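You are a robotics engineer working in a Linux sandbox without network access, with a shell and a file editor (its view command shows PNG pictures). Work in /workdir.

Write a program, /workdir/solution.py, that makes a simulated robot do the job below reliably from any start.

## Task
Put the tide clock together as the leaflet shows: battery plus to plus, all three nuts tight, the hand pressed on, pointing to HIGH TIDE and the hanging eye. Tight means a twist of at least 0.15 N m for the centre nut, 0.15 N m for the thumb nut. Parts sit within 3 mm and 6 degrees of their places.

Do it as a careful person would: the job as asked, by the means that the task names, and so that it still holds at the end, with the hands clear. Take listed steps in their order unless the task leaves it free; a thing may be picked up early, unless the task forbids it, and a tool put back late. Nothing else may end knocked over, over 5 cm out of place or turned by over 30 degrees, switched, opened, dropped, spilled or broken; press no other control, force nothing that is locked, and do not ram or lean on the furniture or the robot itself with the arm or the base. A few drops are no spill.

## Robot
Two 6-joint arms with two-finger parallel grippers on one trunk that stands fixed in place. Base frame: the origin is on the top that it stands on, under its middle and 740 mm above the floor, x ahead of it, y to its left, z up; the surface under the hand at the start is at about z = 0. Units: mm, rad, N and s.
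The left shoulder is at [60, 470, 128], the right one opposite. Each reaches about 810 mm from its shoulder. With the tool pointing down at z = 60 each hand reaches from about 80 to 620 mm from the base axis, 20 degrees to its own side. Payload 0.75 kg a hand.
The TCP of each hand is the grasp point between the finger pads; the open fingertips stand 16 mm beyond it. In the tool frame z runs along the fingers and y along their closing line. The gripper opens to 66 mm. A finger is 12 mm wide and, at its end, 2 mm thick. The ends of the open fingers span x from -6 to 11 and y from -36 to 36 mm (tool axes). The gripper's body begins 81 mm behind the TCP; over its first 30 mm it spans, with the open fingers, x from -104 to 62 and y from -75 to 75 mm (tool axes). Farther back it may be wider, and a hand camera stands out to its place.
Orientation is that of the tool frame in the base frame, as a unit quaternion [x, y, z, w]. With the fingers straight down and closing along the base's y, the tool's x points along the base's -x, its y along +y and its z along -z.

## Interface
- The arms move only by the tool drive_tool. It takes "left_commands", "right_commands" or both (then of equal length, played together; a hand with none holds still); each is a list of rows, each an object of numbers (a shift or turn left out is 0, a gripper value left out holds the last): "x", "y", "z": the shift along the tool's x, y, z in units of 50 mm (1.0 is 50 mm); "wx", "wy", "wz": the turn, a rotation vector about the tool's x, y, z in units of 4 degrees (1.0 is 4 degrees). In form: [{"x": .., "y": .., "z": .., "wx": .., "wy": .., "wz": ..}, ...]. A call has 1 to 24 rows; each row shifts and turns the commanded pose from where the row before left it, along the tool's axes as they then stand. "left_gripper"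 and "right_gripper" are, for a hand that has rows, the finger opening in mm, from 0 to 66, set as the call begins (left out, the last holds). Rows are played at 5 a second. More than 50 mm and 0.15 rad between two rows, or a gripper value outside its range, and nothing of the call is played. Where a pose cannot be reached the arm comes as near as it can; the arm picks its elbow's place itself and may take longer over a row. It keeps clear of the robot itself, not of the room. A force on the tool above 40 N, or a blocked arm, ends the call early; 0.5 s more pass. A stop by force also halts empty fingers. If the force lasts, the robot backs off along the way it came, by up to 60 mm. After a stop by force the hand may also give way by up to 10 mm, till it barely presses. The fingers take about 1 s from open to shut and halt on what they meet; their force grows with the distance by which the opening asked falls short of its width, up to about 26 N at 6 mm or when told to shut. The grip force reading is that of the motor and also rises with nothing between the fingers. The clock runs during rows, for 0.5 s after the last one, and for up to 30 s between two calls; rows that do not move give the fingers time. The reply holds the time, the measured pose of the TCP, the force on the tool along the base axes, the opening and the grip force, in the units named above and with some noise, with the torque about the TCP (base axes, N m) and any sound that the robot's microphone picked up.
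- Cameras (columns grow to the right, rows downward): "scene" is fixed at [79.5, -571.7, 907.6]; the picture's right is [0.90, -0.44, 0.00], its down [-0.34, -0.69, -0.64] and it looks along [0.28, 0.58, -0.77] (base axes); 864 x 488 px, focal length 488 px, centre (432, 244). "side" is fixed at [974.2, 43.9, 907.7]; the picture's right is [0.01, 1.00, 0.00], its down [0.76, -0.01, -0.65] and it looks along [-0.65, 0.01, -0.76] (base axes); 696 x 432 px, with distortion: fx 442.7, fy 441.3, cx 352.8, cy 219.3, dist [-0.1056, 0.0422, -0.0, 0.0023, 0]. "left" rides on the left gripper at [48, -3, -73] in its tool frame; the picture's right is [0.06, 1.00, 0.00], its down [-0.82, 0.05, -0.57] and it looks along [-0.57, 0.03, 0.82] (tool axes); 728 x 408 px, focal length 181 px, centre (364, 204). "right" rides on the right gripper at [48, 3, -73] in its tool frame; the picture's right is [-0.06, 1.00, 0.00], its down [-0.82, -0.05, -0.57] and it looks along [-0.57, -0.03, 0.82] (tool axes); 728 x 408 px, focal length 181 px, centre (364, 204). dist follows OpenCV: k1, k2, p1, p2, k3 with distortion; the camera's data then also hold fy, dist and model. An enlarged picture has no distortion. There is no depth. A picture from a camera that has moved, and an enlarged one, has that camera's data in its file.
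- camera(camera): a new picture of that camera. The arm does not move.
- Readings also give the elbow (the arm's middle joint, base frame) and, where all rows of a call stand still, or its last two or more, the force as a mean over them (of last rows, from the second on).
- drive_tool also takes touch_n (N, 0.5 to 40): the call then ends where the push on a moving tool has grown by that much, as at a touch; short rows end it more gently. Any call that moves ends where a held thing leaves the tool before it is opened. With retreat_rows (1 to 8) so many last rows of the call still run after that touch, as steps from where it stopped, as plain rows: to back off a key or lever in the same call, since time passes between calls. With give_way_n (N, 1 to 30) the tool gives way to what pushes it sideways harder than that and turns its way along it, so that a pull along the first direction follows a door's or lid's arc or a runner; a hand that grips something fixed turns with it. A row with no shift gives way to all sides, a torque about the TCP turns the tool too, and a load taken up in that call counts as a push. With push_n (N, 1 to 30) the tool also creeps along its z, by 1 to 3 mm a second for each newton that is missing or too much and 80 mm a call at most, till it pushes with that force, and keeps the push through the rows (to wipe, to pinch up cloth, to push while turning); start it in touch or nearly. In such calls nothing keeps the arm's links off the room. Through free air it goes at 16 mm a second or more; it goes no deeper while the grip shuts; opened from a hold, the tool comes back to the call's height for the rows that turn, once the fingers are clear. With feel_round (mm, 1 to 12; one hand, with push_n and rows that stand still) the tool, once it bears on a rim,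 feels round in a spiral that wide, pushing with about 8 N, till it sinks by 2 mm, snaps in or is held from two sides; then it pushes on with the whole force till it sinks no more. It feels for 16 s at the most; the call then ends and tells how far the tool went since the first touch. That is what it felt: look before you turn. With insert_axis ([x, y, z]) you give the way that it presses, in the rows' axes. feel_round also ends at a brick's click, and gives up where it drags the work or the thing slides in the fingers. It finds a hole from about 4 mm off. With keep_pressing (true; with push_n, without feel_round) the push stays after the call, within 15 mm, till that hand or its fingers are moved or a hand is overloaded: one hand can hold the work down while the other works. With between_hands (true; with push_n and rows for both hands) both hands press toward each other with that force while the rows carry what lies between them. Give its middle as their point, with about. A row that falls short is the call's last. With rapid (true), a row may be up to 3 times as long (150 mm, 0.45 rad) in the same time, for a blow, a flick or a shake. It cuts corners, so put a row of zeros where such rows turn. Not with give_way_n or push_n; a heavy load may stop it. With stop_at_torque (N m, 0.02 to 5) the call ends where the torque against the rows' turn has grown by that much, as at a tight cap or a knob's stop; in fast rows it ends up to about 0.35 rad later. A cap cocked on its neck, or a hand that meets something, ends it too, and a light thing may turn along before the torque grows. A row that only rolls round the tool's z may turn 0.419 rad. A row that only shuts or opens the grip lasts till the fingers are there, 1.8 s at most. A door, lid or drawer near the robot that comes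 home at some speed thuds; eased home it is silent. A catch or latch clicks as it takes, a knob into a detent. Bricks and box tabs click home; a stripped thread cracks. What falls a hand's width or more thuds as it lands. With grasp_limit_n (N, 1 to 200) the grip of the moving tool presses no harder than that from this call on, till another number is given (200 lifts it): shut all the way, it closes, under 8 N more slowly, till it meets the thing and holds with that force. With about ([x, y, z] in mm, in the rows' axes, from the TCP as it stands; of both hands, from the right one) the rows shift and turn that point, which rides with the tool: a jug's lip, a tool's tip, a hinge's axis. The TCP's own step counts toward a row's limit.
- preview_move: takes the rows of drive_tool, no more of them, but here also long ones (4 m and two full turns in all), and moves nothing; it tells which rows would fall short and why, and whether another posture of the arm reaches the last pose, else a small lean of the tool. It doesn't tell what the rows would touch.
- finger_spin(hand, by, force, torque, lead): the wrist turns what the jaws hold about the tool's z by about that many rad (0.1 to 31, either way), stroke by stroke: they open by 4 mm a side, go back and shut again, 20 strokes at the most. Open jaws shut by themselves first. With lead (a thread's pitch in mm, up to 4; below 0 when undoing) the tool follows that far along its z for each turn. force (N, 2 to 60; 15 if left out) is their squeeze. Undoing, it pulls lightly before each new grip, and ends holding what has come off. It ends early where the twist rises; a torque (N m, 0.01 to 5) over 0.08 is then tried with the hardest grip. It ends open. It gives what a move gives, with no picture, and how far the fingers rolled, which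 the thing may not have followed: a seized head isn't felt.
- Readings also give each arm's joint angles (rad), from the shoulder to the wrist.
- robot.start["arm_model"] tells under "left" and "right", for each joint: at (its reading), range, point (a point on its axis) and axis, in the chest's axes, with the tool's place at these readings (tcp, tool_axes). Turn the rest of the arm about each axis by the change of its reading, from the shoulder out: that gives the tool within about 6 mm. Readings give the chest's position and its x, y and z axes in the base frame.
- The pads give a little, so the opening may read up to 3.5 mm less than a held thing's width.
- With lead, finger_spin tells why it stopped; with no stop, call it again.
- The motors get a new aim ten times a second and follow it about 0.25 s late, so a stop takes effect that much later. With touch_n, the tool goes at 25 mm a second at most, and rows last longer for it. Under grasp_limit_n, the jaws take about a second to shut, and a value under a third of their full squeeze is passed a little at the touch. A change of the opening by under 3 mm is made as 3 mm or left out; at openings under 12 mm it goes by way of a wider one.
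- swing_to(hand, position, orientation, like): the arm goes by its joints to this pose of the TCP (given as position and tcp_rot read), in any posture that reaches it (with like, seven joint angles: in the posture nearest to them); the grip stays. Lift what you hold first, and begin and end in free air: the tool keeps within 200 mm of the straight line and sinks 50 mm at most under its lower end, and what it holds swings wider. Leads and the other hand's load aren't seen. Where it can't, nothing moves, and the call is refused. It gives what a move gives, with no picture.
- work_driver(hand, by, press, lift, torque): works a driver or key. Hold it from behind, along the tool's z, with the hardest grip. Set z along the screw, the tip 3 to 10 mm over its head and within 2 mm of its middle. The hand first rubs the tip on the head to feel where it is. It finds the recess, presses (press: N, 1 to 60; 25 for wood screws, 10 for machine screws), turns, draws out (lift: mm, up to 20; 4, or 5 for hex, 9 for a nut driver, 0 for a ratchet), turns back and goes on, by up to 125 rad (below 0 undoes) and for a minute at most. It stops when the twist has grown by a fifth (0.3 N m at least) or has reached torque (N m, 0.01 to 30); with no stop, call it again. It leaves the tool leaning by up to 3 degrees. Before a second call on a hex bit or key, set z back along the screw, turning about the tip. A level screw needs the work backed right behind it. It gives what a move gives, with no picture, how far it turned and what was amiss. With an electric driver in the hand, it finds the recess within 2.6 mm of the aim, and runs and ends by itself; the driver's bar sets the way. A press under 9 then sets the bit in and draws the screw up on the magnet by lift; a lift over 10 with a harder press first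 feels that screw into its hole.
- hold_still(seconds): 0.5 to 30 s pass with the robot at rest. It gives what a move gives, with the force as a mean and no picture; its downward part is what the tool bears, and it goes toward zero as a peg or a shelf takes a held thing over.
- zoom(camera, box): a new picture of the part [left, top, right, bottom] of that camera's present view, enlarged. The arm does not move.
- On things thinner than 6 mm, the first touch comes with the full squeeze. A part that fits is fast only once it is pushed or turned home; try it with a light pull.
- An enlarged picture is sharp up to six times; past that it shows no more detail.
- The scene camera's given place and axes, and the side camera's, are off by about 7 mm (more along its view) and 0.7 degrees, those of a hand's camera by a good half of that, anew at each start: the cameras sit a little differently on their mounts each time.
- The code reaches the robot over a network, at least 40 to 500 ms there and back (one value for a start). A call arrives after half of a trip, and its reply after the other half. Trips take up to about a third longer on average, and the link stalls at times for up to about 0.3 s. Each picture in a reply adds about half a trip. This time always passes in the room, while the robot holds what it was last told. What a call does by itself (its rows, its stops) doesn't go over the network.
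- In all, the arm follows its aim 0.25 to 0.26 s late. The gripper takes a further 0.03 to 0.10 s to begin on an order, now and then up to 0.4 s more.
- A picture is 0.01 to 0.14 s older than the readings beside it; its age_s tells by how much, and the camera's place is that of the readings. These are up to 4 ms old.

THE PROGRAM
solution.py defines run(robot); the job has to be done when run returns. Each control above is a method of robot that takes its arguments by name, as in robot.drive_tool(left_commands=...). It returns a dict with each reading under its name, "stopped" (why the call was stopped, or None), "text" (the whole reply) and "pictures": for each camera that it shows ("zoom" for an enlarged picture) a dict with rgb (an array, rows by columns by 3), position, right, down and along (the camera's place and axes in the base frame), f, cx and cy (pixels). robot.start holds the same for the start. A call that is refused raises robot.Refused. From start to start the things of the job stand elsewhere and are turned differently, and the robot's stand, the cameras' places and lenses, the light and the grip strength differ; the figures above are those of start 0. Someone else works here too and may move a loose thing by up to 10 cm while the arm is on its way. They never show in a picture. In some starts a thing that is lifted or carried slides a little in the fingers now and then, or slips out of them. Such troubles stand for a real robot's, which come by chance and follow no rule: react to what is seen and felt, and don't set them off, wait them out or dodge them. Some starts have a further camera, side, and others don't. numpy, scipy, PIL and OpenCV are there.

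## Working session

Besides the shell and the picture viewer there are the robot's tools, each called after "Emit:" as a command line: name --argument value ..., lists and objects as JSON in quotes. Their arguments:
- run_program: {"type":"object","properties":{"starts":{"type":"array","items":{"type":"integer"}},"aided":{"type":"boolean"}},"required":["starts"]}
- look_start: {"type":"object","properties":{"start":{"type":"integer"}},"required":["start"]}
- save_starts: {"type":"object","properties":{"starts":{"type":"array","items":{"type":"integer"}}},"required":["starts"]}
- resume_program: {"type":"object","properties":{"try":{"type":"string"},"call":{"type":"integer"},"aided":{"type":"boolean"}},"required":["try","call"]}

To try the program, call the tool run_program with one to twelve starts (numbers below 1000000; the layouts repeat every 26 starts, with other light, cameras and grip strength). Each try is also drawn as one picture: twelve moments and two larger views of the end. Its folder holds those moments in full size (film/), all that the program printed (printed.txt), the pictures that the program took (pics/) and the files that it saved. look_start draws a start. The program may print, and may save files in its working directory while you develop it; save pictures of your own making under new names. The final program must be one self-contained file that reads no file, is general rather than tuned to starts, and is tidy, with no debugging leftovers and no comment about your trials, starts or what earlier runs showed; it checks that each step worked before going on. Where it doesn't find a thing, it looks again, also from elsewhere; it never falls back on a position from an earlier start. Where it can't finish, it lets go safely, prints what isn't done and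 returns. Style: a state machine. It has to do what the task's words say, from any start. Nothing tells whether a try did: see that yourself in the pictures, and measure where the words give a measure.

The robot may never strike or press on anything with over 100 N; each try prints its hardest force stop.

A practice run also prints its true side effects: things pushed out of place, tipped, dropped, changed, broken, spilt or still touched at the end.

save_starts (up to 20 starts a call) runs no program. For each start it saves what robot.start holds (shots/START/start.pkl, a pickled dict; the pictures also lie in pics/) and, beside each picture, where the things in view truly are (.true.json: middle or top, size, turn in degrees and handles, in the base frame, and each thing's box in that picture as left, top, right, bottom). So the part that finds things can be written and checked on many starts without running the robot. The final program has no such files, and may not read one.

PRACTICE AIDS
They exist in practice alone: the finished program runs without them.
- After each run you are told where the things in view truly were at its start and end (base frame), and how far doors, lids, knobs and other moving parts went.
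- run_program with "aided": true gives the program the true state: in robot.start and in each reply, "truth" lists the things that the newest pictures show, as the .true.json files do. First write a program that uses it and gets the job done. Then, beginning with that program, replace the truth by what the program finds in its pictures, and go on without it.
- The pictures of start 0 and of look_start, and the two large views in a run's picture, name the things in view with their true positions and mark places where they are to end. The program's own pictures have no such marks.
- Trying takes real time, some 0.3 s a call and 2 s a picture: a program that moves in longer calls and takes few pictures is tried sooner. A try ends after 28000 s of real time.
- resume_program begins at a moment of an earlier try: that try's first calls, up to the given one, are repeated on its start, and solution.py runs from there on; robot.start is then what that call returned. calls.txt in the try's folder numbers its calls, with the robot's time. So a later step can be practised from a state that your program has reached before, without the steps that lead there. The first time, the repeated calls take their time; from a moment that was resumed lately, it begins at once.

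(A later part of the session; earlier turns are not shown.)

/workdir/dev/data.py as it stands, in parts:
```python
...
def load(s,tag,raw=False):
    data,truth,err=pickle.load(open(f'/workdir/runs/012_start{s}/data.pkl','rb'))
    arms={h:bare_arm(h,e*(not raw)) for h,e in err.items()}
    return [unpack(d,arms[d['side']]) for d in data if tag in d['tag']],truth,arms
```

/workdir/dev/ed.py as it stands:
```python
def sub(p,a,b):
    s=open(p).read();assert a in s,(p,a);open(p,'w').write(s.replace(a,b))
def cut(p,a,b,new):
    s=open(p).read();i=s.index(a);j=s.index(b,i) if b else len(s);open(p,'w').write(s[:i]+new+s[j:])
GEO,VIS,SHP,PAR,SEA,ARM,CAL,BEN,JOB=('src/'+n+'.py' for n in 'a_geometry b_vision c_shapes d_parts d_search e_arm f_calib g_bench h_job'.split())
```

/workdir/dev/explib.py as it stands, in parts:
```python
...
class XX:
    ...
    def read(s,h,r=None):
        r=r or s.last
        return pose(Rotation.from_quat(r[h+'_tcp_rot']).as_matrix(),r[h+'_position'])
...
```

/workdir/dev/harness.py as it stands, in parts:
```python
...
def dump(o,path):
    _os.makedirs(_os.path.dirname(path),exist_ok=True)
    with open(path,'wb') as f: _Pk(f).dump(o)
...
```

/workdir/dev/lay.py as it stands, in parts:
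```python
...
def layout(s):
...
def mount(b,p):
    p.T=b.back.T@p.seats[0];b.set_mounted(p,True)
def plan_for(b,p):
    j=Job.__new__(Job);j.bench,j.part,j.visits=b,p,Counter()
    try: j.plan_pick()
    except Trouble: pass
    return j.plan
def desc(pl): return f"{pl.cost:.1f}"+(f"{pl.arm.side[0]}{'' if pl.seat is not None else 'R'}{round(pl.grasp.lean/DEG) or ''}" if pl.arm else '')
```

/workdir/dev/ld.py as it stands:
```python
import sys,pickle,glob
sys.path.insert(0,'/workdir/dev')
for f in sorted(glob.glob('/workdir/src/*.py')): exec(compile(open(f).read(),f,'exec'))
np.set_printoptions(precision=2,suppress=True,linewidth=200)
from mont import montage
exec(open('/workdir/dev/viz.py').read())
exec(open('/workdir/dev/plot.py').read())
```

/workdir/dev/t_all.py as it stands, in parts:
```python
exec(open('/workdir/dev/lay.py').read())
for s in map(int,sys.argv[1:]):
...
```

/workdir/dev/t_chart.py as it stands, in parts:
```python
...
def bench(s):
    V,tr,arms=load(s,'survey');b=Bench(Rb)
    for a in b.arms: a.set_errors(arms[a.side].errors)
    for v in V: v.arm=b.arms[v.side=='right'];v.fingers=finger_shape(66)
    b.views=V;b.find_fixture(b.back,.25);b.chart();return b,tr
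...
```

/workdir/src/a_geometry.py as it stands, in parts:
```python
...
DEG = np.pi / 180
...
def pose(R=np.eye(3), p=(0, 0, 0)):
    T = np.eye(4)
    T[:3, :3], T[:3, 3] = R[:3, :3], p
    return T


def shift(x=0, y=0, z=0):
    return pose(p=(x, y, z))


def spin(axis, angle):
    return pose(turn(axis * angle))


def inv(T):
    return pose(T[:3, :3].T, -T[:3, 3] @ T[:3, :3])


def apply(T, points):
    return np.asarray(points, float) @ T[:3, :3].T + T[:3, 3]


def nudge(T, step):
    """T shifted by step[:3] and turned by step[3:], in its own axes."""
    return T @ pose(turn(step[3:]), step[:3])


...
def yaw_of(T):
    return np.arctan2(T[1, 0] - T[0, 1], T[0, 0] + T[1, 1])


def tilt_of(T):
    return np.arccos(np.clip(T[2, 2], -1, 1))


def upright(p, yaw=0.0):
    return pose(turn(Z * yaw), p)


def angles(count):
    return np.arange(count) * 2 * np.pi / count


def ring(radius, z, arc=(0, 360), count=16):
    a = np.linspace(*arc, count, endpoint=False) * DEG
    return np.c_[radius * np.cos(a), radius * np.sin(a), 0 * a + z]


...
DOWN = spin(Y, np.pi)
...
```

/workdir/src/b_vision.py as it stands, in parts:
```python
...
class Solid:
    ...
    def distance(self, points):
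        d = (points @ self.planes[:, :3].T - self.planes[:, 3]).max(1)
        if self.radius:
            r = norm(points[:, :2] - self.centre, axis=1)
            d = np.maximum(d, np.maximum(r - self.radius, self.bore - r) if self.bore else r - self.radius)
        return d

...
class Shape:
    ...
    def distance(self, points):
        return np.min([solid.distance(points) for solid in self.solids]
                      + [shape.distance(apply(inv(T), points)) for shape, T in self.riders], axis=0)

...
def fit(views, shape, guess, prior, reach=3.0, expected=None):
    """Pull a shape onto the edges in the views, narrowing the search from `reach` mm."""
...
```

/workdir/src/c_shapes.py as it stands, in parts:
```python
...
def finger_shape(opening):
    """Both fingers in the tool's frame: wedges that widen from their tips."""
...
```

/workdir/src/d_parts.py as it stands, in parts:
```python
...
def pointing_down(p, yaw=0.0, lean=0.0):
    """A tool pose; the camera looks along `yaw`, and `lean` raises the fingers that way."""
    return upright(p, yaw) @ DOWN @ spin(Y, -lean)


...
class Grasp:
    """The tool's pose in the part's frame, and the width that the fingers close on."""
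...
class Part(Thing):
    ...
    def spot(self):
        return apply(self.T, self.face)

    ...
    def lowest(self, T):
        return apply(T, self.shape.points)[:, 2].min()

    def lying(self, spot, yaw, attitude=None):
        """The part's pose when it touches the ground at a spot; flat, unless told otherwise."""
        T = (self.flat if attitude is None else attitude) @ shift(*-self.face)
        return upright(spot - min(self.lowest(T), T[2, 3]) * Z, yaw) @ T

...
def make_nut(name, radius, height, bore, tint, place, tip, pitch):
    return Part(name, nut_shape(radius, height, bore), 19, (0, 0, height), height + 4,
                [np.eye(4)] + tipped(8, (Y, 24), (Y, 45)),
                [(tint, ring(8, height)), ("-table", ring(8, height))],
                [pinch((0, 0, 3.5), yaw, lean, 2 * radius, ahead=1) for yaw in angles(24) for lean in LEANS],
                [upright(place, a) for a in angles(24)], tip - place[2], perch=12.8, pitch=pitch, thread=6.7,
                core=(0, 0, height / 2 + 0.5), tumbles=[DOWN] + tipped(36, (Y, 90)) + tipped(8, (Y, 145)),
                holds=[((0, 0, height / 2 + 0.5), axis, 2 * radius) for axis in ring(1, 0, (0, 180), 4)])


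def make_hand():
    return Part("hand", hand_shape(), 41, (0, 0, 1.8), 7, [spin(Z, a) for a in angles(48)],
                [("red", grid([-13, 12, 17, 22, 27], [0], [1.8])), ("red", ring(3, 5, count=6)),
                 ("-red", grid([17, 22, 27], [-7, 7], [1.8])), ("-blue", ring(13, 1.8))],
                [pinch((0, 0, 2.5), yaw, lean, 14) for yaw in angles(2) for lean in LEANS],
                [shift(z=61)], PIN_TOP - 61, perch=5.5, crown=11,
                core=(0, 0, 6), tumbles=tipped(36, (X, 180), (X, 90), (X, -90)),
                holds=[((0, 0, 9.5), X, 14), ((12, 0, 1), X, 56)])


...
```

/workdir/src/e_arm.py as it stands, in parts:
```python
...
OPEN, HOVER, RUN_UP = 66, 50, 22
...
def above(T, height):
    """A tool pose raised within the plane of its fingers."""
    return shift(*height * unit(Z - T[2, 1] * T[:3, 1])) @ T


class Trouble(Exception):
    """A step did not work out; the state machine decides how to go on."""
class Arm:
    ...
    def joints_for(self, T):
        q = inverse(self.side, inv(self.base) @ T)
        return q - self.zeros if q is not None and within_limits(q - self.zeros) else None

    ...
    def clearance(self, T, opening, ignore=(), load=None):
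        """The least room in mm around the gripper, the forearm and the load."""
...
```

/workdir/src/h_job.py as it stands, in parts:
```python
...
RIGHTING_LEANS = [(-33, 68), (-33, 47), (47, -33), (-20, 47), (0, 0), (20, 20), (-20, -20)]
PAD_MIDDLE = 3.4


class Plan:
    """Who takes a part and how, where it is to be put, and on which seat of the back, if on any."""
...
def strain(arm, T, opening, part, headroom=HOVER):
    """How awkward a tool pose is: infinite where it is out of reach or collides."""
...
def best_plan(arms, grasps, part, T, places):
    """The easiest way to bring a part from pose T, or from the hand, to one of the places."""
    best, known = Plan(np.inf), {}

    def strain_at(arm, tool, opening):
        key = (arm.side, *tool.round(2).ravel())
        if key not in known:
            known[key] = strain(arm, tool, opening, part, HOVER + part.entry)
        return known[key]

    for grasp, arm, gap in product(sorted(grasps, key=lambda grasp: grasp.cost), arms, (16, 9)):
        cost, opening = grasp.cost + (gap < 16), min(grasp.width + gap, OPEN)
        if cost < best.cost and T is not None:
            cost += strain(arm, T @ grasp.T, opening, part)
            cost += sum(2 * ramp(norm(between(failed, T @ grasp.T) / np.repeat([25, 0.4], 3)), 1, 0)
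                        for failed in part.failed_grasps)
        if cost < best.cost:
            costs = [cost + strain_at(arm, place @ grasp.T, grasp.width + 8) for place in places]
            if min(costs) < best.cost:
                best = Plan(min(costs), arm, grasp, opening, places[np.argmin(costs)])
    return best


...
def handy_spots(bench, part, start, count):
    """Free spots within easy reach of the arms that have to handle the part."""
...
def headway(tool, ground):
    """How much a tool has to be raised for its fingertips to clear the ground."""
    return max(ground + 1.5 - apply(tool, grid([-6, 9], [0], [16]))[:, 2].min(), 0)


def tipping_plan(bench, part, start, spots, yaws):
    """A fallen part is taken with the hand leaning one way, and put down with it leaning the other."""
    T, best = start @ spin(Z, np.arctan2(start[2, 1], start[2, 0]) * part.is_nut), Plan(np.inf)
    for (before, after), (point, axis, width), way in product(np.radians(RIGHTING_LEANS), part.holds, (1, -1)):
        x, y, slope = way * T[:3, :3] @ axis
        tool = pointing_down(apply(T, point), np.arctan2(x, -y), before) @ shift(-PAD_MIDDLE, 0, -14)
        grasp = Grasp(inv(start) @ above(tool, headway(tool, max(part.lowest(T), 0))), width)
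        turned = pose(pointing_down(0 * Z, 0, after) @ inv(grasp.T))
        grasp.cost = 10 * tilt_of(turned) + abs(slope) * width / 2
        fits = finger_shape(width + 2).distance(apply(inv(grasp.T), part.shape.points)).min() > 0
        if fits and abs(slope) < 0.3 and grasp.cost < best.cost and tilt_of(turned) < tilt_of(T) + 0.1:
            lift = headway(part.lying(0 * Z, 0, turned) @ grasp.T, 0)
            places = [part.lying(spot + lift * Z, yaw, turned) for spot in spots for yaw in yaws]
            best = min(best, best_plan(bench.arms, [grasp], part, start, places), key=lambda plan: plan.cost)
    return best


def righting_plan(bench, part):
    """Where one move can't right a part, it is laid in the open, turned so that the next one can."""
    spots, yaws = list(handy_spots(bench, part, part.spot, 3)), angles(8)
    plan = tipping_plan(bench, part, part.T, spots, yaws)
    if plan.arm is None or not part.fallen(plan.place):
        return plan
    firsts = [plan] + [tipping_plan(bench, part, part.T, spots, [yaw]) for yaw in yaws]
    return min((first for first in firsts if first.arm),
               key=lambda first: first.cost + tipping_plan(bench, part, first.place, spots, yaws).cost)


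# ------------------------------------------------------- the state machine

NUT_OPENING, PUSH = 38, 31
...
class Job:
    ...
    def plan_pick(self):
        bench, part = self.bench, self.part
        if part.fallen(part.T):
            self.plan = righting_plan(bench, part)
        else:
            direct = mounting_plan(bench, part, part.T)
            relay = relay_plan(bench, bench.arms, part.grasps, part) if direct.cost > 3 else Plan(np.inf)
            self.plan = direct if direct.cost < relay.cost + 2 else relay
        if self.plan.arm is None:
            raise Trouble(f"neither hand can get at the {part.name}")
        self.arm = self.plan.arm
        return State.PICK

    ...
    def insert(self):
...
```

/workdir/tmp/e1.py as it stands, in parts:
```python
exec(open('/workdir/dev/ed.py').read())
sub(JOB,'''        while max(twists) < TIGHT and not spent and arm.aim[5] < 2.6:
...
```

```bash
cd /workdir; cat > dev/t_18.py <<'E'
exec(open('/workdir/dev/lay.py').read())
b=layout(70);h=b.hand
for p in b.parts[:4]: mount(b,p)
rng=np.random.default_rng(0);L=b.leaflet.T@shift(-9);B=[x.T for x in b.boards]
print(L[:3,3])
for yaw,roll in product((-77,103),(90,-90)):
    T=upright((482,237,5),yaw*DEG)@spin(Y,9*DEG)@spin(X,roll*DEG)@shift(-12,0,-5.5);out=[]
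    for k in range(6):
        h.T=nudge(T,rng.normal(size=6)*np.repeat([.7,.04],3));b.leaflet.T=L@shift(*rng.normal(size=2)*2)
        for x,U in zip(b.boards,B): x.T=U@shift(*rng.normal(size=2)*1.5)
        t=time.time();pl=plan_for(b,h);out.append(desc(pl)+(f'>{tilt_of(pl.place)/DEG:.0f} L{tilt_of(h.T@pl.grasp.T@DOWN)/DEG:.0f} w{pl.grasp.width}' if pl.arm else '')+f' {time.time()-t:.0f}s')
    print(yaw,roll,out,flush=True)
E
timeout 550 python3 dev/t_18.py
```

```text
[503.5  50.    0. ]
-77 90 ['9.0lR>10 L33 w56 0s', '9.2lR>8 L33 w56 0s', '8.9lR>8 L33 w56 0s', '20.4lR>93 L20 w56 3s', '7.7lR>7 L33 w56 0s', '21.8lR>89 L20 w56 2s']
-77 -90 ['inf 0s', 'inf 0s', 'inf 0s', 'inf 0s', 'inf 0s', 'inf 0s']
103 90 ['inf 0s', 'inf 0s', 'inf 0s', 'inf 0s', 'inf 0s', 'inf 0s']
103 -90 ['4.3lR>3 L47 w14 0s', '6.4lR>14 L33 w14 0s', '9.7lR>12 L33 w56 0s', '7.2lR>21 L20 w14 0s', '6.6lR>10 L33 w14 0s', '4.8lR>7 L33 w14 0s']
```

```bash
cd /workdir; python3 - <<'E'
import cv2,numpy as np
ims=[]
for f,box in (('shots/70/pics/000_side.png',(245,270,305,330)),('shots/70/pics/000_scene.png',(415,185,475,245)),('shots/70/pics/000_left.png',(295,155,355,215)),('shots/70/pics/000_right.png',(500,150,560,210))):
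    im=cv2.imread(f)[box[1]:box[3],box[0]:box[2]];ims.append(cv2.resize(im,None,fx=6,fy=6,interpolation=cv2.INTER_CUBIC))
cv2.imwrite('tmp/m.png',np.hstack(ims))
E
```

```text
(no output)
```

View /workdir/tmp/m.png

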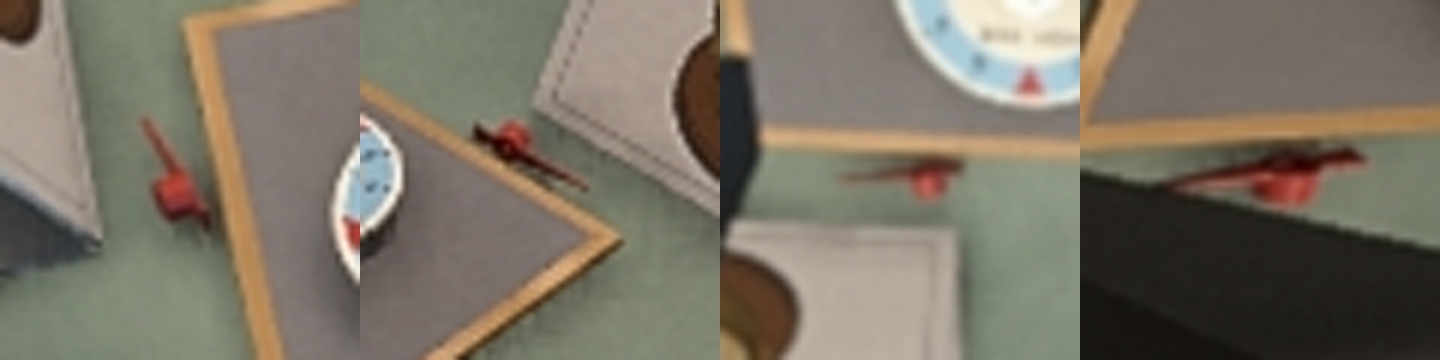

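```bash
cd /workdir; cat > dev/t_18b.py <<'E'
exec(open('/workdir/dev/lay.py').read())
b=layout(70);part=h=b.hand
for p in b.parts[:4]: mount(b,p)
b.leaflet.T=b.leaflet.T@shift(-9)
h.T=start=T=upright((482,237,5),-77*DEG)@spin(Y,9*DEG)@spin(X,-90*DEG)@shift(-12,0,-5.5)
print(h.lowest(T),T[:3,3])
arm=b.arms[0]
for (before, after), (point, axis, width), way in product(np.radians(RIGHTING_LEANS+[(-10,-10),(10,10),(-33,-33),(33,33)]), part.holds, (1, -1)):
    x, y, slope = way * T[:3, :3] @ axis
    tool = pointing_down(apply(T, point), np.arctan2(x, -y), before) @ shift(-PAD_MIDDLE, 0, -14)
    tool=above(tool, headway(tool, max(part.lowest(T), 0)));grasp = Grasp(inv(start) @ tool, width)
    turned = pose(pointing_down(0 * Z, 0, after) @ inv(grasp.T))
    fits = finger_shape(width + 2).distance(apply(inv(grasp.T), part.shape.points)).min()
    cl={}
    for t in b.things:
        if t.T is not None and t is not h:
            c=min(arm.clearance(above(tool,k),min(width+9,66),[u for u in b.things if u is not t]) for k in(0,25))
            if c<0.3: cl[t.name]=round(float(c),1)
    print(round(before/DEG),round(after/DEG),width,way,'fits',round(fits,1),'tilt',round(tilt_of(turned)/DEG),'tip z',round(apply(tool,(3.4,0,16))[2],1),arm.joints_for(tool) is not None,arm.joints_for(above(tool,53)) is not None,cl if len(cl)<4 else 'all')
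E
python3 dev/t_18b.py
```

```text
-0.11698256754527847 [473.97 247.31   6.88]
-33 68 14 1 fits 1.0 tilt 11 tip z 6.6 True True {'leaflet': -66.6}
-33 68 14 -1 fits -2.5 tilt 169 tip z 6.6 True True {}
-33 68 56 1 fits 0.7 tilt 11 tip z 6.6 True True {'leaflet': -78.1}
-33 68 56 -1 fits 0.7 tilt 169 tip z 6.6 True True {'board': -3.9}
-33 47 14 1 fits 1.0 tilt 10 tip z 6.6 True True {'leaflet': -66.6}
-33 47 14 -1 fits -2.5 tilt 170 tip z 6.6 True True {}
-33 47 56 1 fits 0.7 tilt 10 tip z 6.6 True True {'leaflet': -78.1}
-33 47 56 -1 fits 0.7 tilt 170 tip z 6.6 True True {'board': -3.9}
47 -33 14 1 fits -3.0 tilt 170 tip z 5.6 True True {'board': -0.5}
47 -33 14 -1 fits 1.0 tilt 10 tip z 5.6 False False all
47 -33 56 1 fits 0.7 tilt 170 tip z 5.6 True True {'board': -3.1}
47 -33 56 -1 fits 0.7 tilt 10 tip z 5.6 False False all
-20 47 14 1 fits 1.0 tilt 23 tip z 5.0 True True {'leaflet': -63.0}
-20 47 14 -1 fits -1.8 tilt 157 tip z 5.0 True True {}
-20 47 56 1 fits 0.7 tilt 23 tip z 4.7 True True {'leaflet': -63.7, 'board': -0.9}
-20 47 56 -1 fits 0.7 tilt 157 tip z 4.7 True True {'board': -3.3}
0 0 14 1 fits 0.8 tilt 90 tip z 4.9 True True {'leaflet': -46.4}
0 0 14 -1 fits 1.0 tilt 90 tip z 4.9 True True {'leaflet': -5.3}
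0 0 56 1 fits 0.7 tilt 90 tip z 3.0 True True {'leaflet': -42.5, 'board': -1.4}
0 0 56 -1 fits 0.7 tilt 90 tip z 3.0 True True {'leaflet': -1.3, 'board': -4.3}
20 20 14 1 fits -2.0 tilt 90 tip z 5.0 True True {}
20 20 14 -1 fits 1.0 tilt 90 tip z 5.0 True True {'leaflet': -42.6}
20 20 56 1 fits 0.7 tilt 90 tip z 3.4 True True {'board': -2.5}
20 20 56 -1 fits 0.7 tilt 90 tip z 3.4 True True {'leaflet': -38.5, 'board': -1.4}
-20 -20 14 1 fits 1.0 tilt 90 tip z 5.0 True True {'leaflet': -63.0}
-20 -20 14 -1 fits -1.8 tilt 90 tip z 5.0 True True {}
-20 -20 56 1 fits 0.7 tilt 90 tip z 4.7 True True {'leaflet': -63.7, 'board': -0.9}
-20 -20 56 -1 fits 0.7 tilt 90 tip z 4.7 True True {'board': -3.3}
-10 -10 14 1 fits 1.0 tilt 90 tip z 4.9 True True {'leaflet': -65.8}
-10 -10 14 -1 fits -0.4 tilt 90 tip z 4.9 True True {}
-10 -10 56 1 fits 0.7 tilt 90 tip z 3.1 True True {'leaflet': -65.1, 'board': -0.9}
-10 -10 56 -1 fits 0.7 tilt 90 tip z 3.1 True True {'board': -3.8}
10 10 14 1 fits -0.6 tilt 90 tip z 4.9 True True {'leaflet': -22.5}
10 10 14 -1 fits 1.0 tilt 90 tip z 4.9 True True {'leaflet': -24.2}
10 10 56 1 fits 0.7 tilt 90 tip z 3.0 True True {'leaflet': -18.6, 'board': -2.4}
10 10 56 -1 fits 0.7 tilt 90 tip z 3.0 True True {'leaflet': -20.3, 'board': -3.3}
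-33 -33 14 1 fits 1.0 tilt 90 tip z 6.6 True True {'leaflet': -66.6}
-33 -33 14 -1 fits -2.5 tilt 90 tip z 6.6 True True {}
-33 -33 56 1 fits 0.7 tilt 90 tip z 6.6 True True {'leaflet': -78.1}
-33 -33 56 -1 fits 0.7 tilt 90 tip z 6.6 True True {'board': -3.9}
33 33 14 1 fits -2.7 tilt 90 tip z 5.2 True True {}
33 33 14 -1 fits 1.0 tilt 90 tip z 5.2 True True {'leaflet': -64.6}
33 33 56 1 fits 0.7 tilt 90 tip z 4.5 True True {'board': -2.2}
33 33 56 -1 fits 0.7 tilt 90 tip z 4.5 True True {'leaflet': -62.7, 'board': 0.2}
```

```bash
cd /workdir; cat > dev/t_mc.py <<'E'
exec(open('/workdir/dev/lay.py').read())
def scatter(b,p,rng,fallen):
    c0=p.spot*[1,1,0]
    for _ in range(200):
        c=c0+100*np.sqrt(rng.random())*ring(1,0,(a:=rng.random()*360,a+1),1)[0]
        if c[0]<0 or c[0]>640: continue
        att=None
        if fallen:
            G=[g for g in p.guises[1] if abs(tilt_of(g)/DEG-90)<5 or tilt_of(g)>3];att=pose(G[rng.integers(len(G))])
        T=p.lying(c,rng.random()*6.28,att)
        on=[bo.shape.distance(apply(inv(bo.T),apply(T,p.shape.points)*[1,1,0]))<0 for bo in b.boards]
        if any(o.any() and not o.all() for o in on): continue
        if any(o.all() for o in on): T=shift(z=8)@T
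        if all(t.shape.distance(apply(inv(t.T),apply(T,p.shape.points))).min()>3 for t in b.things if t.T is not None and t is not p and t not in b.boards): return T
def pickable(b,p):
    if p.fallen(p.T):
        sp=list(handy_spots(b,p,p.spot,3));return tipping_plan(b,p,p.T,sp,angles(8)).arm is not None
    return any(strain(a,p.T@g.T,min(g.width+9,OPEN),p)<np.inf for g in sorted(p.grasps,key=lambda g:g.cost) for a in b.arms)
if __name__=='__main__':
  cases=[];N=Counter();B=Counter()
  for s in map(int,sys.argv[2:]):
    b=layout(s);b.leaflet.T=b.leaflet.T@shift(-9);rng=np.random.default_rng(s)
    for i,p in enumerate(list(b.parts)):
        T0=p.T
        if T0 is not None and p is not b.dial:
            for fallen in (0,)*8+(1,)*5*(len(p.guises)>1):
                p.T=T0;T=scatter(b,p,rng,fallen)
                if T is None: continue
                p.T=T;N[p.name,fallen]+=1
                if not pickable(b,p): B[p.name,fallen]+=1;cases.append((s,i,T));print(s,p.name,fallen,p.spot.round(),round(yaw_of(T)/DEG),flush=True)
        mount(b,p)
  print({k:f'{B[k]}/{N[k]}' for k in N});pickle.dump(cases,open(sys.argv[1],'wb'))
E
(timeout 560 python3 dev/t_mc.py tmp/mc0.pkl $(seq 0 12) > tmp/a.txt 2>&1 & timeout 560 python3 dev/t_mc.py tmp/mc1.pkl $(seq 13 25) > tmp/b.txt 2>&1; wait); cat tmp/a.txt tmp/b.txt
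```

```text
0 centre nut 1 [ 354. -127.   19.] -120
0 hand 0 [546. 394.   2.] 173
0 thumb nut 1 [ 164. -371.   12.] -36
1 centre nut 1 [70. 20. 11.] -87
2 thumb nut 1 [ 611. -148.   12.] -179
3 thumb nut 0 [ 634. -123.   13.] 88
3 thumb nut 1 [ 583. -134.   12.] -32
4 thumb nut 1 [391.  70.  12.] 51
4 thumb nut 1 [ 19. -64.  12.] -21
4 thumb nut 1 [ 61. -87.  12.] 56
6 movement 1 [171. 380.  22.] -137
6 movement 1 [190. 494.  22.] 156
6 thumb nut 1 [429.  -0.  12.] -171
7 centre nut 0 [ 282. -124.   19.] -151
7 centre nut 1 [373. -51.  19.] 147
9 centre nut 1 [ 371. -117.   19.] -167
10 centre nut 1 [ 352. -151.   19.] 133
10 hand 0 [125. 589.   2.] 179
10 hand 1 [129. 575.   7.] 33
12 thumb nut 1 [ 592. -116.   12.] -69
12 thumb nut 1 [ 604. -140.   12.] 132
{('battery', 0): '0/104', ('movement', 0): '0/104', ('movement', 1): '2/65', ('centre nut', 0): '1/104', ('centre nut', 1): '5/65', ('hand', 0): '2/104', ('hand', 1): '1/65', ('rim', 0): '0/104', ('thumb nut', 0): '1/208', ('thumb nut', 1): '9/130'}
14 centre nut 1 [84. -7. 11.] -81
15 centre nut 1 [411. -75.  19.] -47
16 hand 1 [476. 350.   8.] 0
17 hand 0 [488. 257.   2.] 88
18 hand 0 [487. 229.   2.] 95
18 thumb nut 1 [462. -79.  12.] 111
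20 battery 0 [174. 391.   7.] 44
20 hand 0 [405. 212.   2.] -13
20 hand 0 [476. 228.   2.] 78
20 hand 0 [433. 126.   2.] -48
20 hand 0 [474. 152.   2.] 93
21 hand 0 [171. 503.   2.] 124
23 hand 0 [523. 348.   2.] -152
23 hand 1 [510. 332.   8.] 153
23 hand 1 [478. 344.   7.] 103
24 thumb nut 1 [484.  15.  12.] 111
24 thumb nut 1 [ 67. -61.  12.] -142
24 thumb nut 1 [  3. -93.  12.] 149
25 centre nut 1 [ 80. -35.  11.] -138
25 hand 0 [499. 320.   2.] -126
{('battery', 0): '1/104', ('movement', 0): '0/104', ('movement', 1): '0/65', ('centre nut', 0): '0/104', ('centre nut', 1): '3/65', ('hand', 0): '9/104', ('hand', 1): '3/65', ('rim', 0): '0/104', ('thumb nut', 0): '0/208', ('thumb nut', 1): '4/130'}
```

```bash
cd /workdir; cat > tmp/e2.py <<'E'
exec(open('/workdir/dev/ed.py').read())
cut(JOB,'def tipping_plan(','def righting_plan(','''def grasp_by(hold, part, start, way, lean, jog=np.eye(4)):
    """The grasp by a hold, with the hand leaning and jogged so; its cost is infinite if the fingers don't fit."""
    (point, axis, width), T = hold, start @ spin(Z, np.arctan2(start[2, 1], start[2, 0]) * part.is_nut)
    x, y, slope = way * T[:3, :3] @ axis
    tool = pointing_down(apply(T, point), np.arctan2(x, -y), lean) @ jog @ shift(-PAD_MIDDLE, 0, -14)
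    grasp = Grasp(inv(start) @ above(tool, headway(tool, max(part.lowest(T), 0))), width)
    fits = finger_shape(width + 2).distance(apply(inv(grasp.T), part.shape.points)).min() > 0
    grasp.cost = abs(slope) * width / 2 if fits and abs(slope) < 0.3 else np.inf
    return grasp


def tipping_plan(bench, part, start, spots, yaws):
    """A fallen part is taken with the hand leaning one way, and put down with it leaning the other."""
    best = Plan(np.inf)
    for (before, after), hold, way in product(np.radians(RIGHTING_LEANS), part.holds, (1, -1)):
        grasp = grasp_by(hold, part, start, way, before)
        turned = pose(pointing_down(0 * Z, 0, after) @ inv(grasp.T))
        grasp.cost += 10 * tilt_of(turned)
        if grasp.cost < best.cost and tilt_of(turned) < tilt_of(start) + 0.1:
            lift = headway(part.lying(0 * Z, 0, turned) @ grasp.T, 0)
            places = [part.lying(spot + lift * Z, yaw, turned) for spot in spots for yaw in yaws]
            best = min(best, best_plan(bench.arms, [grasp], part, start, places), key=lambda plan: plan.cost)
    return best


''')
sub(JOB,'''# ------------------------------------------------------- the state machine
''','''def freeing_plan(bench, part, rng):
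    """A part that is hemmed in is taken any way it can be, and laid in the open as it is."""
    holds = [*part.holds, *((apply(g.T, (PAD_MIDDLE, 0, 14)), g.T[:3, 1], g.width) for g in part.grasps if not g.lean)]
    grasps = []
    for odd in rng.triangular(-1, 0, 1, (800, 5)):
        jog = nudge(np.eye(4), np.insert(odd[:4], (1, 3), 0) * (4, 0, 4, 20 * DEG, 0, 12 * DEG))
        grasps.append(grasp_by(holds[rng.integers(len(holds))], part, part.T, rng.choice((1, -1)), odd[4], jog))
        grasps[-1].cost += 5 * odd @ odd
    places = [part.lying(spot, yaw, pose(part.T)) for spot in handy_spots(bench, part, part.spot, 3) for yaw in angles(8)]
    return best_plan(bench.arms, grasps, part, part.T, places)


# ------------------------------------------------------- the state machine
''')
sub(JOB,'''        if self.plan.arm is None:
            raise Trouble(f"neither''','''        if self.plan.arm is None:
            self.plan = freeing_plan(bench, part, np.random.default_rng(self.visits[self.state, part]))
        if self.plan.arm is None:
            raise Trouble(f"neither''')
sub(JOB,'''    for grasp, arm, gap in product(sorted(grasps, key=lambda grasp: grasp.cost), arms, (16, 9)):
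        cost, opening = grasp.cost + (gap < 16), min(grasp.width + gap, OPEN)''','''    for grasp, arm, gap in product(sorted(grasps, key=lambda grasp: grasp.cost), arms, GAP_COSTS):
        cost, opening = grasp.cost + GAP_COSTS[gap], min(grasp.width + gap, OPEN)''')
sub(JOB,'''PAD_MIDDLE = 3.4
''','''GAP_COSTS = {16: 0, 9: 1, 5.5: 5}       # by how much the fingers open wider than the part
PAD_MIDDLE = 3.4
''')
sub(PAR,'''                holds=[((0, 0, height / 2 + 0.5), axis, 2 * radius) for axis in ring(1, 0, (0, 180), 4)])''','''                holds=[((0, 0, height / 2 + 0.5), axis, 2 * radius) for axis in ring(1, 0, (0, 180), 4)]
                + [((0, 0, height / 2), Z, height)])''')
sub(PAR,'''holds=[((0, 0, 9.5), X, 14), ((12, 0, 1), X, 56)])''','''holds=[((0, 0, 9.5), X, 14), ((12, 0, 1), X, 56), ((0, 0, 5), Z, 10.4)])''')
E
python3 tmp/e2.py
cat > dev/t_mc2.py <<'E'
exec(open('/workdir/dev/lay.py').read())
cases=pickle.load(open(sys.argv[1],'rb'))
if sys.argv[1][-5]=='1': cases.insert(0,(70,4,upright((482,237,5),-77*DEG)@spin(Y,9*DEG)@spin(X,-90*DEG)@shift(-12,0,-5.5)))
for s,i,T in cases:
    b=layout(s);b.leaflet.T=b.leaflet.T@shift(-9)
    for p in b.parts[:i]: mount(b,p)
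    p=b.parts[i];p.T=T;t=time.time();pl=plan_for(b,p)
    x=''
    if pl.arm: U=T@pl.grasp.T;x=f'w{pl.grasp.width} o{pl.opening} tooltilt {tilt_of(U@DOWN)/DEG:.0f} cant {np.arcsin(U[2,1])/DEG:.0f} tip {apply(inv(T)@U,(3.4,0,16))} -> tilt {tilt_of(pl.place)/DEG:.0f}'
    print(s,p.name,int(p.fallen(T)),p.spot.round(),desc(pl),x,f'{time.time()-t:.0f}s',flush=True)
E
(timeout 560 python3 dev/t_mc2.py tmp/mc0.pkl > tmp/a.txt 2>&1 & timeout 560 python3 dev/t_mc2.py tmp/mc1.pkl > tmp/b.txt 2>&1; wait); cat tmp/a.txt tmp/b.txt
```

```text
Traceback (most recent call last):
  File "/workdir/dev/t_mc2.py", line 7, in <module>
    p=b.parts[i];p.T=T;t=time.time();pl=plan_for(b,p)
                                        ~~~~~~~~^^^^^
  File "<string>", line 37, in plan_for
  File "/workdir/src/h_job.py", line 271, in plan_pick
    self.plan = freeing_plan(bench, part, np.random.default_rng(self.visits[self.state, part]))
                                                                            ^^^^^^^^^^
AttributeError: 'Job' object has no attribute 'state'
70 hand 1 [476. 248.   7.] 22.6lR w10.4 o15.9 tooltilt 20 cant 0 tip [0.97 1.75 5.  ] -> tilt 90 3s
14 centre nut 1 [84. -7. 11.] 16.3rR w11 o27 tooltilt 20 cant 0 tip [ 1.88 -0.68  5.5 ] -> tilt 90 7s
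Traceback (most recent call last):
  File "/workdir/dev/t_mc2.py", line 7, in <module>
    p=b.parts[i];p.T=T;t=time.time();pl=plan_for(b,p)
                                        ~~~~~~~~^^^^^
  File "<string>", line 37, in plan_for
  File "/workdir/src/h_job.py", line 271, in plan_pick
    self.plan = freeing_plan(bench, part, np.random.default_rng(self.visits[self.state, part]))
                                                                            ^^^^^^^^^^
AttributeError: 'Job' object has no attribute 'state'
```

```bash
cd /workdir; sed -i 's/j.bench,j.part,j.visits=b,p,Counter()/j.bench,j.part,j.visits,j.state=b,p,Counter(),State.PLAN_PICK/' dev/lay.py
(timeout 560 python3 dev/t_mc2.py tmp/mc0.pkl > tmp/a.txt 2>&1 & timeout 560 python3 dev/t_mc2.py tmp/mc1.pkl > tmp/b.txt 2>&1; wait); cat tmp/a.txt tmp/b.txt
```

```text
0 centre nut 1 [ 354. -127.   19.] 3.7rR w21.9 o30.9 tooltilt 19 cant 10 tip [ 1.82 -0.33  6.22] -> tilt 90 1s
0 hand 0 [546. 394.   2.] 1.7lR w14 o30 tooltilt 16 cant 4 tip [ 0.15 -0.61  8.37] -> tilt 0 1s
0 thumb nut 1 [ 164. -371.   12.] 16.1rR w13 o29 tooltilt 20 cant 0 tip [ 1.88 -0.68  6.5 ] -> tilt 90 7s
1 centre nut 1 [70. 20. 11.] 16.3lR w11 o27 tooltilt 20 cant 0 tip [ 1.88 -0.68  5.5 ] -> tilt 90 6s
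2 thumb nut 1 [ 611. -148.   12.] 20.0rR w13 o29 tooltilt 47 cant 0 tip [ 1.36 -1.46  6.5 ] -> tilt 90 4s
3 thumb nut 0 [ 634. -123.   13.] inf  2s
3 thumb nut 1 [ 583. -134.   12.] 17.6rR w13 o29 tooltilt 33 cant 0 tip [1.68 1.09 6.5 ] -> tilt 90 5s
4 thumb nut 1 [391.  70.  12.] 15.9lR w13 o29 tooltilt 0 cant 0 tip [ 2.  -0.   6.5] -> tilt 90 5s
4 thumb nut 1 [ 19. -64.  12.] 19.8rR w13 o29 tooltilt 33 cant -0 tip [1.68 1.09 6.5 ] -> tilt 90 5s
4 thumb nut 1 [ 61. -87.  12.] 17.1rR w13 o29 tooltilt 0 cant -0 tip [2.  0.  6.5] -> tilt 90 11s
6 movement 1 [171. 380.  22.] inf  1s
6 movement 1 [190. 494.  22.] 4.4lR w44 o60 tooltilt 35 cant 2 tip [ 9.02  0.98 12.68] -> tilt 90 1s
6 thumb nut 1 [429.  -0.  12.] 16.5lR w13 o29 tooltilt 20 cant 0 tip [1.88 0.68 6.5 ] -> tilt 90 9s
7 centre nut 0 [ 282. -124.   19.] 10.0lR-32 w21.9 o27.4 tooltilt 32 cant 0 tip [-1.02  1.76  7.42] -> tilt 0 9s
7 centre nut 1 [373. -51.  19.] 15.8rR w11 o27 tooltilt 0 cant -0 tip [2.  0.  5.5] -> tilt 90 7s
9 centre nut 1 [ 371. -117.   19.] 16.4rR w11 o27 tooltilt 20 cant 0 tip [1.88 0.68 5.5 ] -> tilt 90 8s
10 centre nut 1 [ 352. -151.   19.] 22.4rR w11 o16.5 tooltilt 20 cant 0 tip [1.88 0.68 5.5 ] -> tilt 90 9s
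10 hand 0 [125. 589.   2.] 2.9lR w14 o30 tooltilt 16 cant 4 tip [ 0.15 -0.61  8.37] -> tilt 0 2s
10 hand 1 [129. 575.   7.] 18.0lR w10.4 o26.4 tooltilt 20 cant -0 tip [-0.68  1.88  5.  ] -> tilt 90 5s
12 thumb nut 1 [ 592. -116.   12.] inf  0s
12 thumb nut 1 [ 604. -140.   12.] 18.4rR w13 o29 tooltilt 33 cant 0 tip [ 1.68 -1.09  6.5 ] -> tilt 90 7s
70 hand 1 [476. 248.   7.] 22.6lR w10.4 o15.9 tooltilt 20 cant 0 tip [0.97 1.75 5.  ] -> tilt 90 3s
14 centre nut 1 [84. -7. 11.] 16.3rR w11 o27 tooltilt 20 cant 0 tip [ 1.88 -0.68  5.5 ] -> tilt 90 7s
15 centre nut 1 [411. -75.  19.] 10.8lR w21.9 o27.4 tooltilt 40 cant -7 tip [-1.85 -0.28  6.86] -> tilt 90 1s
16 hand 1 [476. 350.   8.] 27.3lR w56 o61.5 tooltilt 20 cant -0 tip [12.    0.68  2.88] -> tilt 113 2s
17 hand 0 [488. 257.   2.] 2.9lR w14 o30 tooltilt 27 cant -0 tip [-0.04  0.28  7.83] -> tilt 0 2s
18 hand 0 [487. 229.   2.] 1.8lR w14 o30 tooltilt 15 cant 3 tip [-0.11 -0.91  5.99] -> tilt 0 2s
18 thumb nut 1 [462. -79.  12.] 16.5rR w13 o29 tooltilt 20 cant 0 tip [ 1.88 -0.68  6.5 ] -> tilt 90 3s
20 battery 0 [174. 391.   7.] 8.0lR-13 w51 o56.5 tooltilt 13 cant 0 tip [2.56 1.36 0.  ] -> tilt 90 3s
20 hand 0 [405. 212.   2.] 1.0lR w14 o30 tooltilt 7 cant -7 tip [-0.23  0.31  7.05] -> tilt 0 2s
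20 hand 0 [476. 228.   2.] 2.4lR w14 o30 tooltilt 17 cant -2 tip [-0.01 -0.62  8.65] -> tilt 0 2s
20 hand 0 [433. 126.   2.] 2.9lR w14 o23 tooltilt 13 cant 2 tip [ 0.05 -0.76  7.26] -> tilt 0 2s
20 hand 0 [474. 152.   2.] 0.8lR w14 o30 tooltilt 13 cant 2 tip [ 0.05 -0.76  7.26] -> tilt 0 2s
21 hand 0 [171. 503.   2.] 4.6lR w56 o66 tooltilt 27 cant -1 tip [12.09 -1.18  5.81] -> tilt 0 2s
23 hand 0 [523. 348.   2.] 1.8lR w14 o30 tooltilt 16 cant 4 tip [ 0.15 -0.61  8.37] -> tilt 0 2s
23 hand 1 [510. 332.   8.] 7.6lR w14 o23 tooltilt 26 cant 5 tip [2.28 0.12 4.21] -> tilt 180 2s
23 hand 1 [478. 344.   7.] 5.1lR w56 o66 tooltilt 11 cant -7 tip [12.25  0.97 -0.62] -> tilt 90 1s
24 thumb nut 1 [484.  15.  12.] 18.1rR w13 o29 tooltilt 47 cant -0 tip [ 1.36 -1.46  6.5 ] -> tilt 90 6s
24 thumb nut 1 [ 67. -61.  12.] 16.9rR w13 o29 tooltilt 20 cant 0 tip [ 1.88 -0.68  6.5 ] -> tilt 90 5s
24 thumb nut 1 [  3. -93.  12.] 16.9rR w13 o29 tooltilt 20 cant -0 tip [ 1.88 -0.68  6.5 ] -> tilt 90 5s
25 centre nut 1 [ 80. -35.  11.] 16.6lR w11 o27 tooltilt 20 cant -0 tip [ 1.88 -0.68  5.5 ] -> tilt 90 9s
25 hand 0 [499. 320.   2.] 2.1lR w14 o30 tooltilt 16 cant 4 tip [ 0.15 -0.61  8.37] -> tilt 0 2s
```

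```bash
cd /workdir; cat > tmp/e3.py <<'E'
exec(open('/workdir/dev/ed.py').read())
cut(JOB,'def grasp_by(','def tipping_plan(','''def grasp_by(hold, part, start, way, lean, jog=np.eye(4)):
    """The grasp by a hold, with the hand leaning and jogged so; its cost is infinite if it is of no use."""
    (point, axis, width), T = hold, start @ spin(Z, np.arctan2(start[2, 1], start[2, 0]) * part.is_nut)
    x, y, slope = way * T[:3, :3] @ axis
    tool = pointing_down(apply(T, point), np.arctan2(x, -y), lean) @ jog @ shift(-PAD_MIDDLE, 0, -14)
    grasp = Grasp(inv(start) @ above(tool, headway(tool, max(part.lowest(T), 0))), width)
    points = apply(inv(grasp.T), part.shape.points)
    pinched = points[(abs(points[:, 0] - PAD_MIDDLE) < 6) & (points[:, 2] < 15), 1]
    fits = finger_shape(width + 2).distance(points).min() > 0 and np.ptp(np.r_[pinched, 0]) > width - 2.5
    grasp.cost = abs(slope) * width / 2 if fits and abs(slope) < 0.3 else np.inf
    return grasp


''')
cut(JOB,'def freeing_plan(','# ------------------------------------------------------- the state','''def freeing_plan(bench, part, rng):
    """A part that is hemmed in is taken any way it can be, and laid in the open as it is."""
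    holds = [*part.holds, *((apply(g.T, (PAD_MIDDLE, 0, 14)), g.T[:3, 1], g.width) for g in part.grasps if not g.lean)]
    grasps = []
    for odd in rng.triangular(-1, 0, 1, (1000, 5)):
        lean, ahead, deeper, cant, skew = odd * (60 * DEG, 4, 4, 20 * DEG, 12 * DEG)
        jog = shift(ahead, 0, deeper + 2) @ spin(X, cant) @ spin(Z, skew)
        grasps.append(grasp_by(holds[rng.integers(len(holds))], part, part.T, rng.choice((1, -1)), lean, jog))
        grasps[-1].cost += 5 * odd @ odd
    places = [part.lying(spot, yaw, pose(part.T))
              for spot in handy_spots(bench, part, part.spot, 3) for yaw in angles(8)]
    return best_plan(bench.arms, grasps, part, part.T, places)


''')
E
python3 tmp/e3.py
cat > dev/t_tip.py <<'E'
exec(open('/workdir/dev/lay.py').read())
old={};exec(''.join(open(f).read() for f in sorted(glob.glob('/workdir/tmp/src_041/*.py'))),old)
b=layout(8);oldparts=old['make_parts']()
for i in map(int,sys.argv[1:]):
    p=b.parts[i];T0=p.T
    atts=[spin(X,np.pi),spin(X,90*DEG),spin(X,-90*DEG),spin(Y,90*DEG),spin(Y,-90*DEG),spin(Y,145*DEG)] if i!=4 else [spin(X,np.pi),spin(Y,14*DEG)@spin(X,np.pi),spin(X,90*DEG),spin(Y,9*DEG)@spin(X,90*DEG),spin(Y,9*DEG)@spin(X,-90*DEG),spin(Y,-8*DEG)@spin(X,-90*DEG)]
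    for k,att in enumerate(atts):
        out=[]
        for yaw in (0,1.6,3.1,4.7):
            p.T=T=p.lying(np.array([300,430,8.]),yaw,att);sp=list(handy_spots(b,p,p.spot,3))
            n=tipping_plan(b,p,T,sp,angles(8));H=p.holds;p.holds=oldparts[i].holds;o=old['tipping_plan'](b,p,T,sp,angles(8));p.holds=H
            f=lambda x:f"{x.cost:.1f}w{x.grasp.width:.0f}>{tilt_of(x.place)/DEG:.0f}" if x.arm else 'inf'
            out.append(f(n) if f(n)==f(o) else f'[{f(o)} => {f(n)}]')
        print(p.name,k,*out,flush=True)
    p.T=T0
E
(timeout 560 python3 dev/t_tip.py 1 4 > tmp/a.txt 2>&1 & timeout 560 python3 dev/t_tip.py 3 6 > tmp/b.txt 2>&1; wait); cat tmp/a.txt tmp/b.txt
```

```text
Traceback (most recent call last):
  File "/workdir/dev/t_tip.py", line 3, in <module>
    b=layout(8);oldparts=old['make_parts']()
                         ~~~^^^^^^^^^^^^^^
KeyError: 'make_parts'
Traceback (most recent call last):
  File "/workdir/dev/t_tip.py", line 3, in <module>
    b=layout(8);oldparts=old['make_parts']()
                         ~~~^^^^^^^^^^^^^^
KeyError: 'make_parts'
```

```bash
cd /workdir; ls -la tmp/src_041 tmp/src_039; cp solution.py tmp/solution_041.py; md5sum tmp/solution_041.py
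sed -i "s#exec(''.join(open(f).read() for f in sorted(glob.glob('/workdir/tmp/src_041/\*.py'))),old)#exec(open('/workdir/tmp/solution_041.py').read(),old)#" dev/t_tip.py
(timeout 560 python3 dev/t_tip.py 1 4 > tmp/a.txt 2>&1 & timeout 560 python3 dev/t_tip.py 3 6 > tmp/b.txt 2>&1; wait); cat tmp/a.txt tmp/b.txt
```

```text
tmp/src_039:
total 8
drwxr-xr-x  2 agent agent 4096 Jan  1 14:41 .
drwxr-xr-x 11 agent agent 4096 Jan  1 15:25 ..

tmp/src_041:
total 8
drwxr-xr-x  2 agent agent 4096 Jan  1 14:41 .
drwxr-xr-x 11 agent agent 4096 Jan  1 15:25 ..
61eed3c7bab1db6ed09b8f46dc090e1b  tmp/solution_041.py
movement 0 18.4w44>100 18.4w44>100 18.4w44>100 18.4w44>100
movement 1 3.1w44>10 2.7w44>10 3.1w44>10 6.8w44>23
movement 2 3.1w44>10 7.0w44>23 3.1w44>10 2.7w44>10
movement 3 2.7w44>10 3.1w44>10 6.9w44>23 3.1w44>10
movement 4 6.9w44>23 3.1w44>10 2.7w44>10 3.1w44>10
movement 5 12.3w44>65 12.7w44>65 17.0w44>78 12.7w44>65
hand 0 19.5w56>100 33.4w56>180 19.4w56>100 inf
hand 1 [26.5w56>100 => inf] [37.8w56>166 => inf] [26.5w56>100 => inf] inf
hand 2 3.7w14>10 [17.3w56>90 => 15.9w10>90] 6.6w56>23 15.8w14>90
hand 3 4.8w14>10 [22.2w56>90 => 15.9w10>90] [11.3w56>23 => 17.0w14>90] [16.8w14>90 => 15.9w10>90]
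hand 4 [11.3w56>23 => 17.0w14>90] [16.9w14>90 => 15.9w10>90] 4.9w14>10 [19.1w14>90 => 15.9w10>90]
hand 5 10.5w56>23 [16.7w14>90 => 15.9w10>90] 4.7w14>10 [19.0w14>90 => 15.9w10>90]
centre nut 0 19.4w22>100 19.7w22>100 19.4w22>100 19.4w22>100
centre nut 1 4.1w22>10 [16.2w22>90 => 15.9w11>90] 4.4w22>10 [inf => 13.7w22>23]
centre nut 2 4.4w22>10 [inf => 14.1w22>23] 3.7w22>10 [16.2w22>90 => 15.9w11>90]
centre nut 3 [16.2w22>90 => 15.9w11>90] 4.5w22>10 [inf => 13.6w22>23] 4.1w22>10
centre nut 4 [inf => 13.8w22>23] 4.1w22>10 [16.3w22>90 => 15.9w11>90] 4.4w22>10
centre nut 5 26.2w22>145 14.4w22>65 [inf => 23.3w22>78] 13.1w22>65
thumb nut 0 19.4w23>100 19.7w23>100 19.4w23>100 19.4w23>100
thumb nut 1 3.7w23>10 15.7w23>90 3.8w23>10 [inf => 13.7w23>23]
thumb nut 2 3.8w23>10 [inf => 14.1w23>23] 3.7w23>10 [15.9w23>90 => 15.9w13>90]
thumb nut 3 [15.9w23>90 => 15.9w13>90] 3.8w23>10 [inf => 13.5w23>23] 3.7w23>10
thumb nut 4 [inf => 13.8w23>23] 3.7w23>10 15.9w23>90 3.8w23>10
thumb nut 5 26.1w23>145 14.0w23>65 [inf => 23.5w23>78] 13.1w23>65
```

```bash
cd /workdir; (timeout 560 python3 dev/t_mc2.py tmp/mc0.pkl > tmp/a.txt 2>&1 & timeout 560 python3 dev/t_mc2.py tmp/mc1.pkl > tmp/b.txt 2>&1; wait); cat tmp/a.txt tmp/b.txt | grep -v "w1[13] " 
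```

```text
0 centre nut 1 [ 354. -127.   19.] 6.0rR w21.9 o30.9 tooltilt 30 cant 5 tip [ 3.01 -0.19  2.45] -> tilt 90 1s
0 hand 0 [546. 394.   2.] 2.4lR w14 o30 tooltilt 15 cant 3 tip [0.06 2.09 6.9 ] -> tilt 0 2s
3 thumb nut 0 [ 634. -123.   13.] 13.8rR w22.94 o31.94 tooltilt 54 cant 4 tip [ 2.27 -0.46  6.03] -> tilt 0 2s
6 movement 1 [171. 380.  22.] inf  1s
6 movement 1 [190. 494.  22.] 3.9lR w44 o60 tooltilt 35 cant -0 tip [ 9.11  4.2  10.94] -> tilt 90 1s
7 centre nut 0 [ 282. -124.   19.] 10.0lR-32 w21.9 o27.4 tooltilt 32 cant 0 tip [-1.02  1.76  7.42] -> tilt 0 9s
10 hand 0 [125. 589.   2.] 1.9lR w14 o30 tooltilt 24 cant -2 tip [-0.02  2.02  6.57] -> tilt 0 2s
10 hand 1 [129. 575.   7.] 18.0lR w10.4 o26.4 tooltilt 20 cant -0 tip [-0.68  1.88  5.  ] -> tilt 90 5s
12 thumb nut 1 [ 592. -116.   12.] inf  1s
70 hand 1 [476. 248.   7.] 22.6lR w10.4 o15.9 tooltilt 20 cant 0 tip [0.97 1.75 5.  ] -> tilt 90 3s
15 centre nut 1 [411. -75.  19.] 10.3lR w21.9 o30.9 tooltilt 38 cant -11 tip [0.86 0.19 6.6 ] -> tilt 90 1s
16 hand 1 [476. 350.   8.] 27.3lR w56 o61.5 tooltilt 20 cant -0 tip [12.    0.68  2.88] -> tilt 113 3s
17 hand 0 [488. 257.   2.] 2.2lR w14 o30 tooltilt 10 cant 3 tip [-0.11 -0.96  5.49] -> tilt 0 2s
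18 hand 0 [487. 229.   2.] 0.9lR w14 o30 tooltilt 6 cant 0 tip [-0.01 -0.59  5.95] -> tilt 0 2s
20 battery 0 [174. 391.   7.] 8.0lR-13 w51 o56.5 tooltilt 13 cant 0 tip [2.56 1.36 0.  ] -> tilt 90 3s
20 hand 0 [405. 212.   2.] 1.5lR w14 o30 tooltilt 7 cant -6 tip [-0.22 -1.63  5.94] -> tilt 0 2s
20 hand 0 [476. 228.   2.] 1.5lR w14 o30 tooltilt 6 cant 0 tip [-0.01 -0.59  5.95] -> tilt 0 2s
20 hand 0 [433. 126.   2.] 4.1lR w14 o23 tooltilt 11 cant -6 tip [0.23 1.91 5.51] -> tilt 0 3s
20 hand 0 [474. 152.   2.] 0.8lR w14 o30 tooltilt 10 cant 3 tip [-0.11 -0.96  5.49] -> tilt 0 2s
21 hand 0 [171. 503.   2.] 3.5lR w14 o30 tooltilt 26 cant -1 tip [-0.04  0.89  7.4 ] -> tilt 0 2s
23 hand 0 [523. 348.   2.] 2.4lR w14 o30 tooltilt 24 cant -2 tip [-0.02  2.02  6.57] -> tilt 0 2s
23 hand 1 [510. 332.   8.] 9.4lR w14 o19.5 tooltilt 24 cant 2 tip [ 0.32 -0.01  4.44] -> tilt 180 2s
23 hand 1 [478. 344.   7.] 10.8lR w56 o61.5 tooltilt 22 cant -2 tip [11.86  1.05 -0.52] -> tilt 90 2s
25 hand 0 [499. 320.   2.] 2.8lR w14 o30 tooltilt 24 cant -2 tip [-0.02  2.02  6.57] -> tilt 0 2s
```

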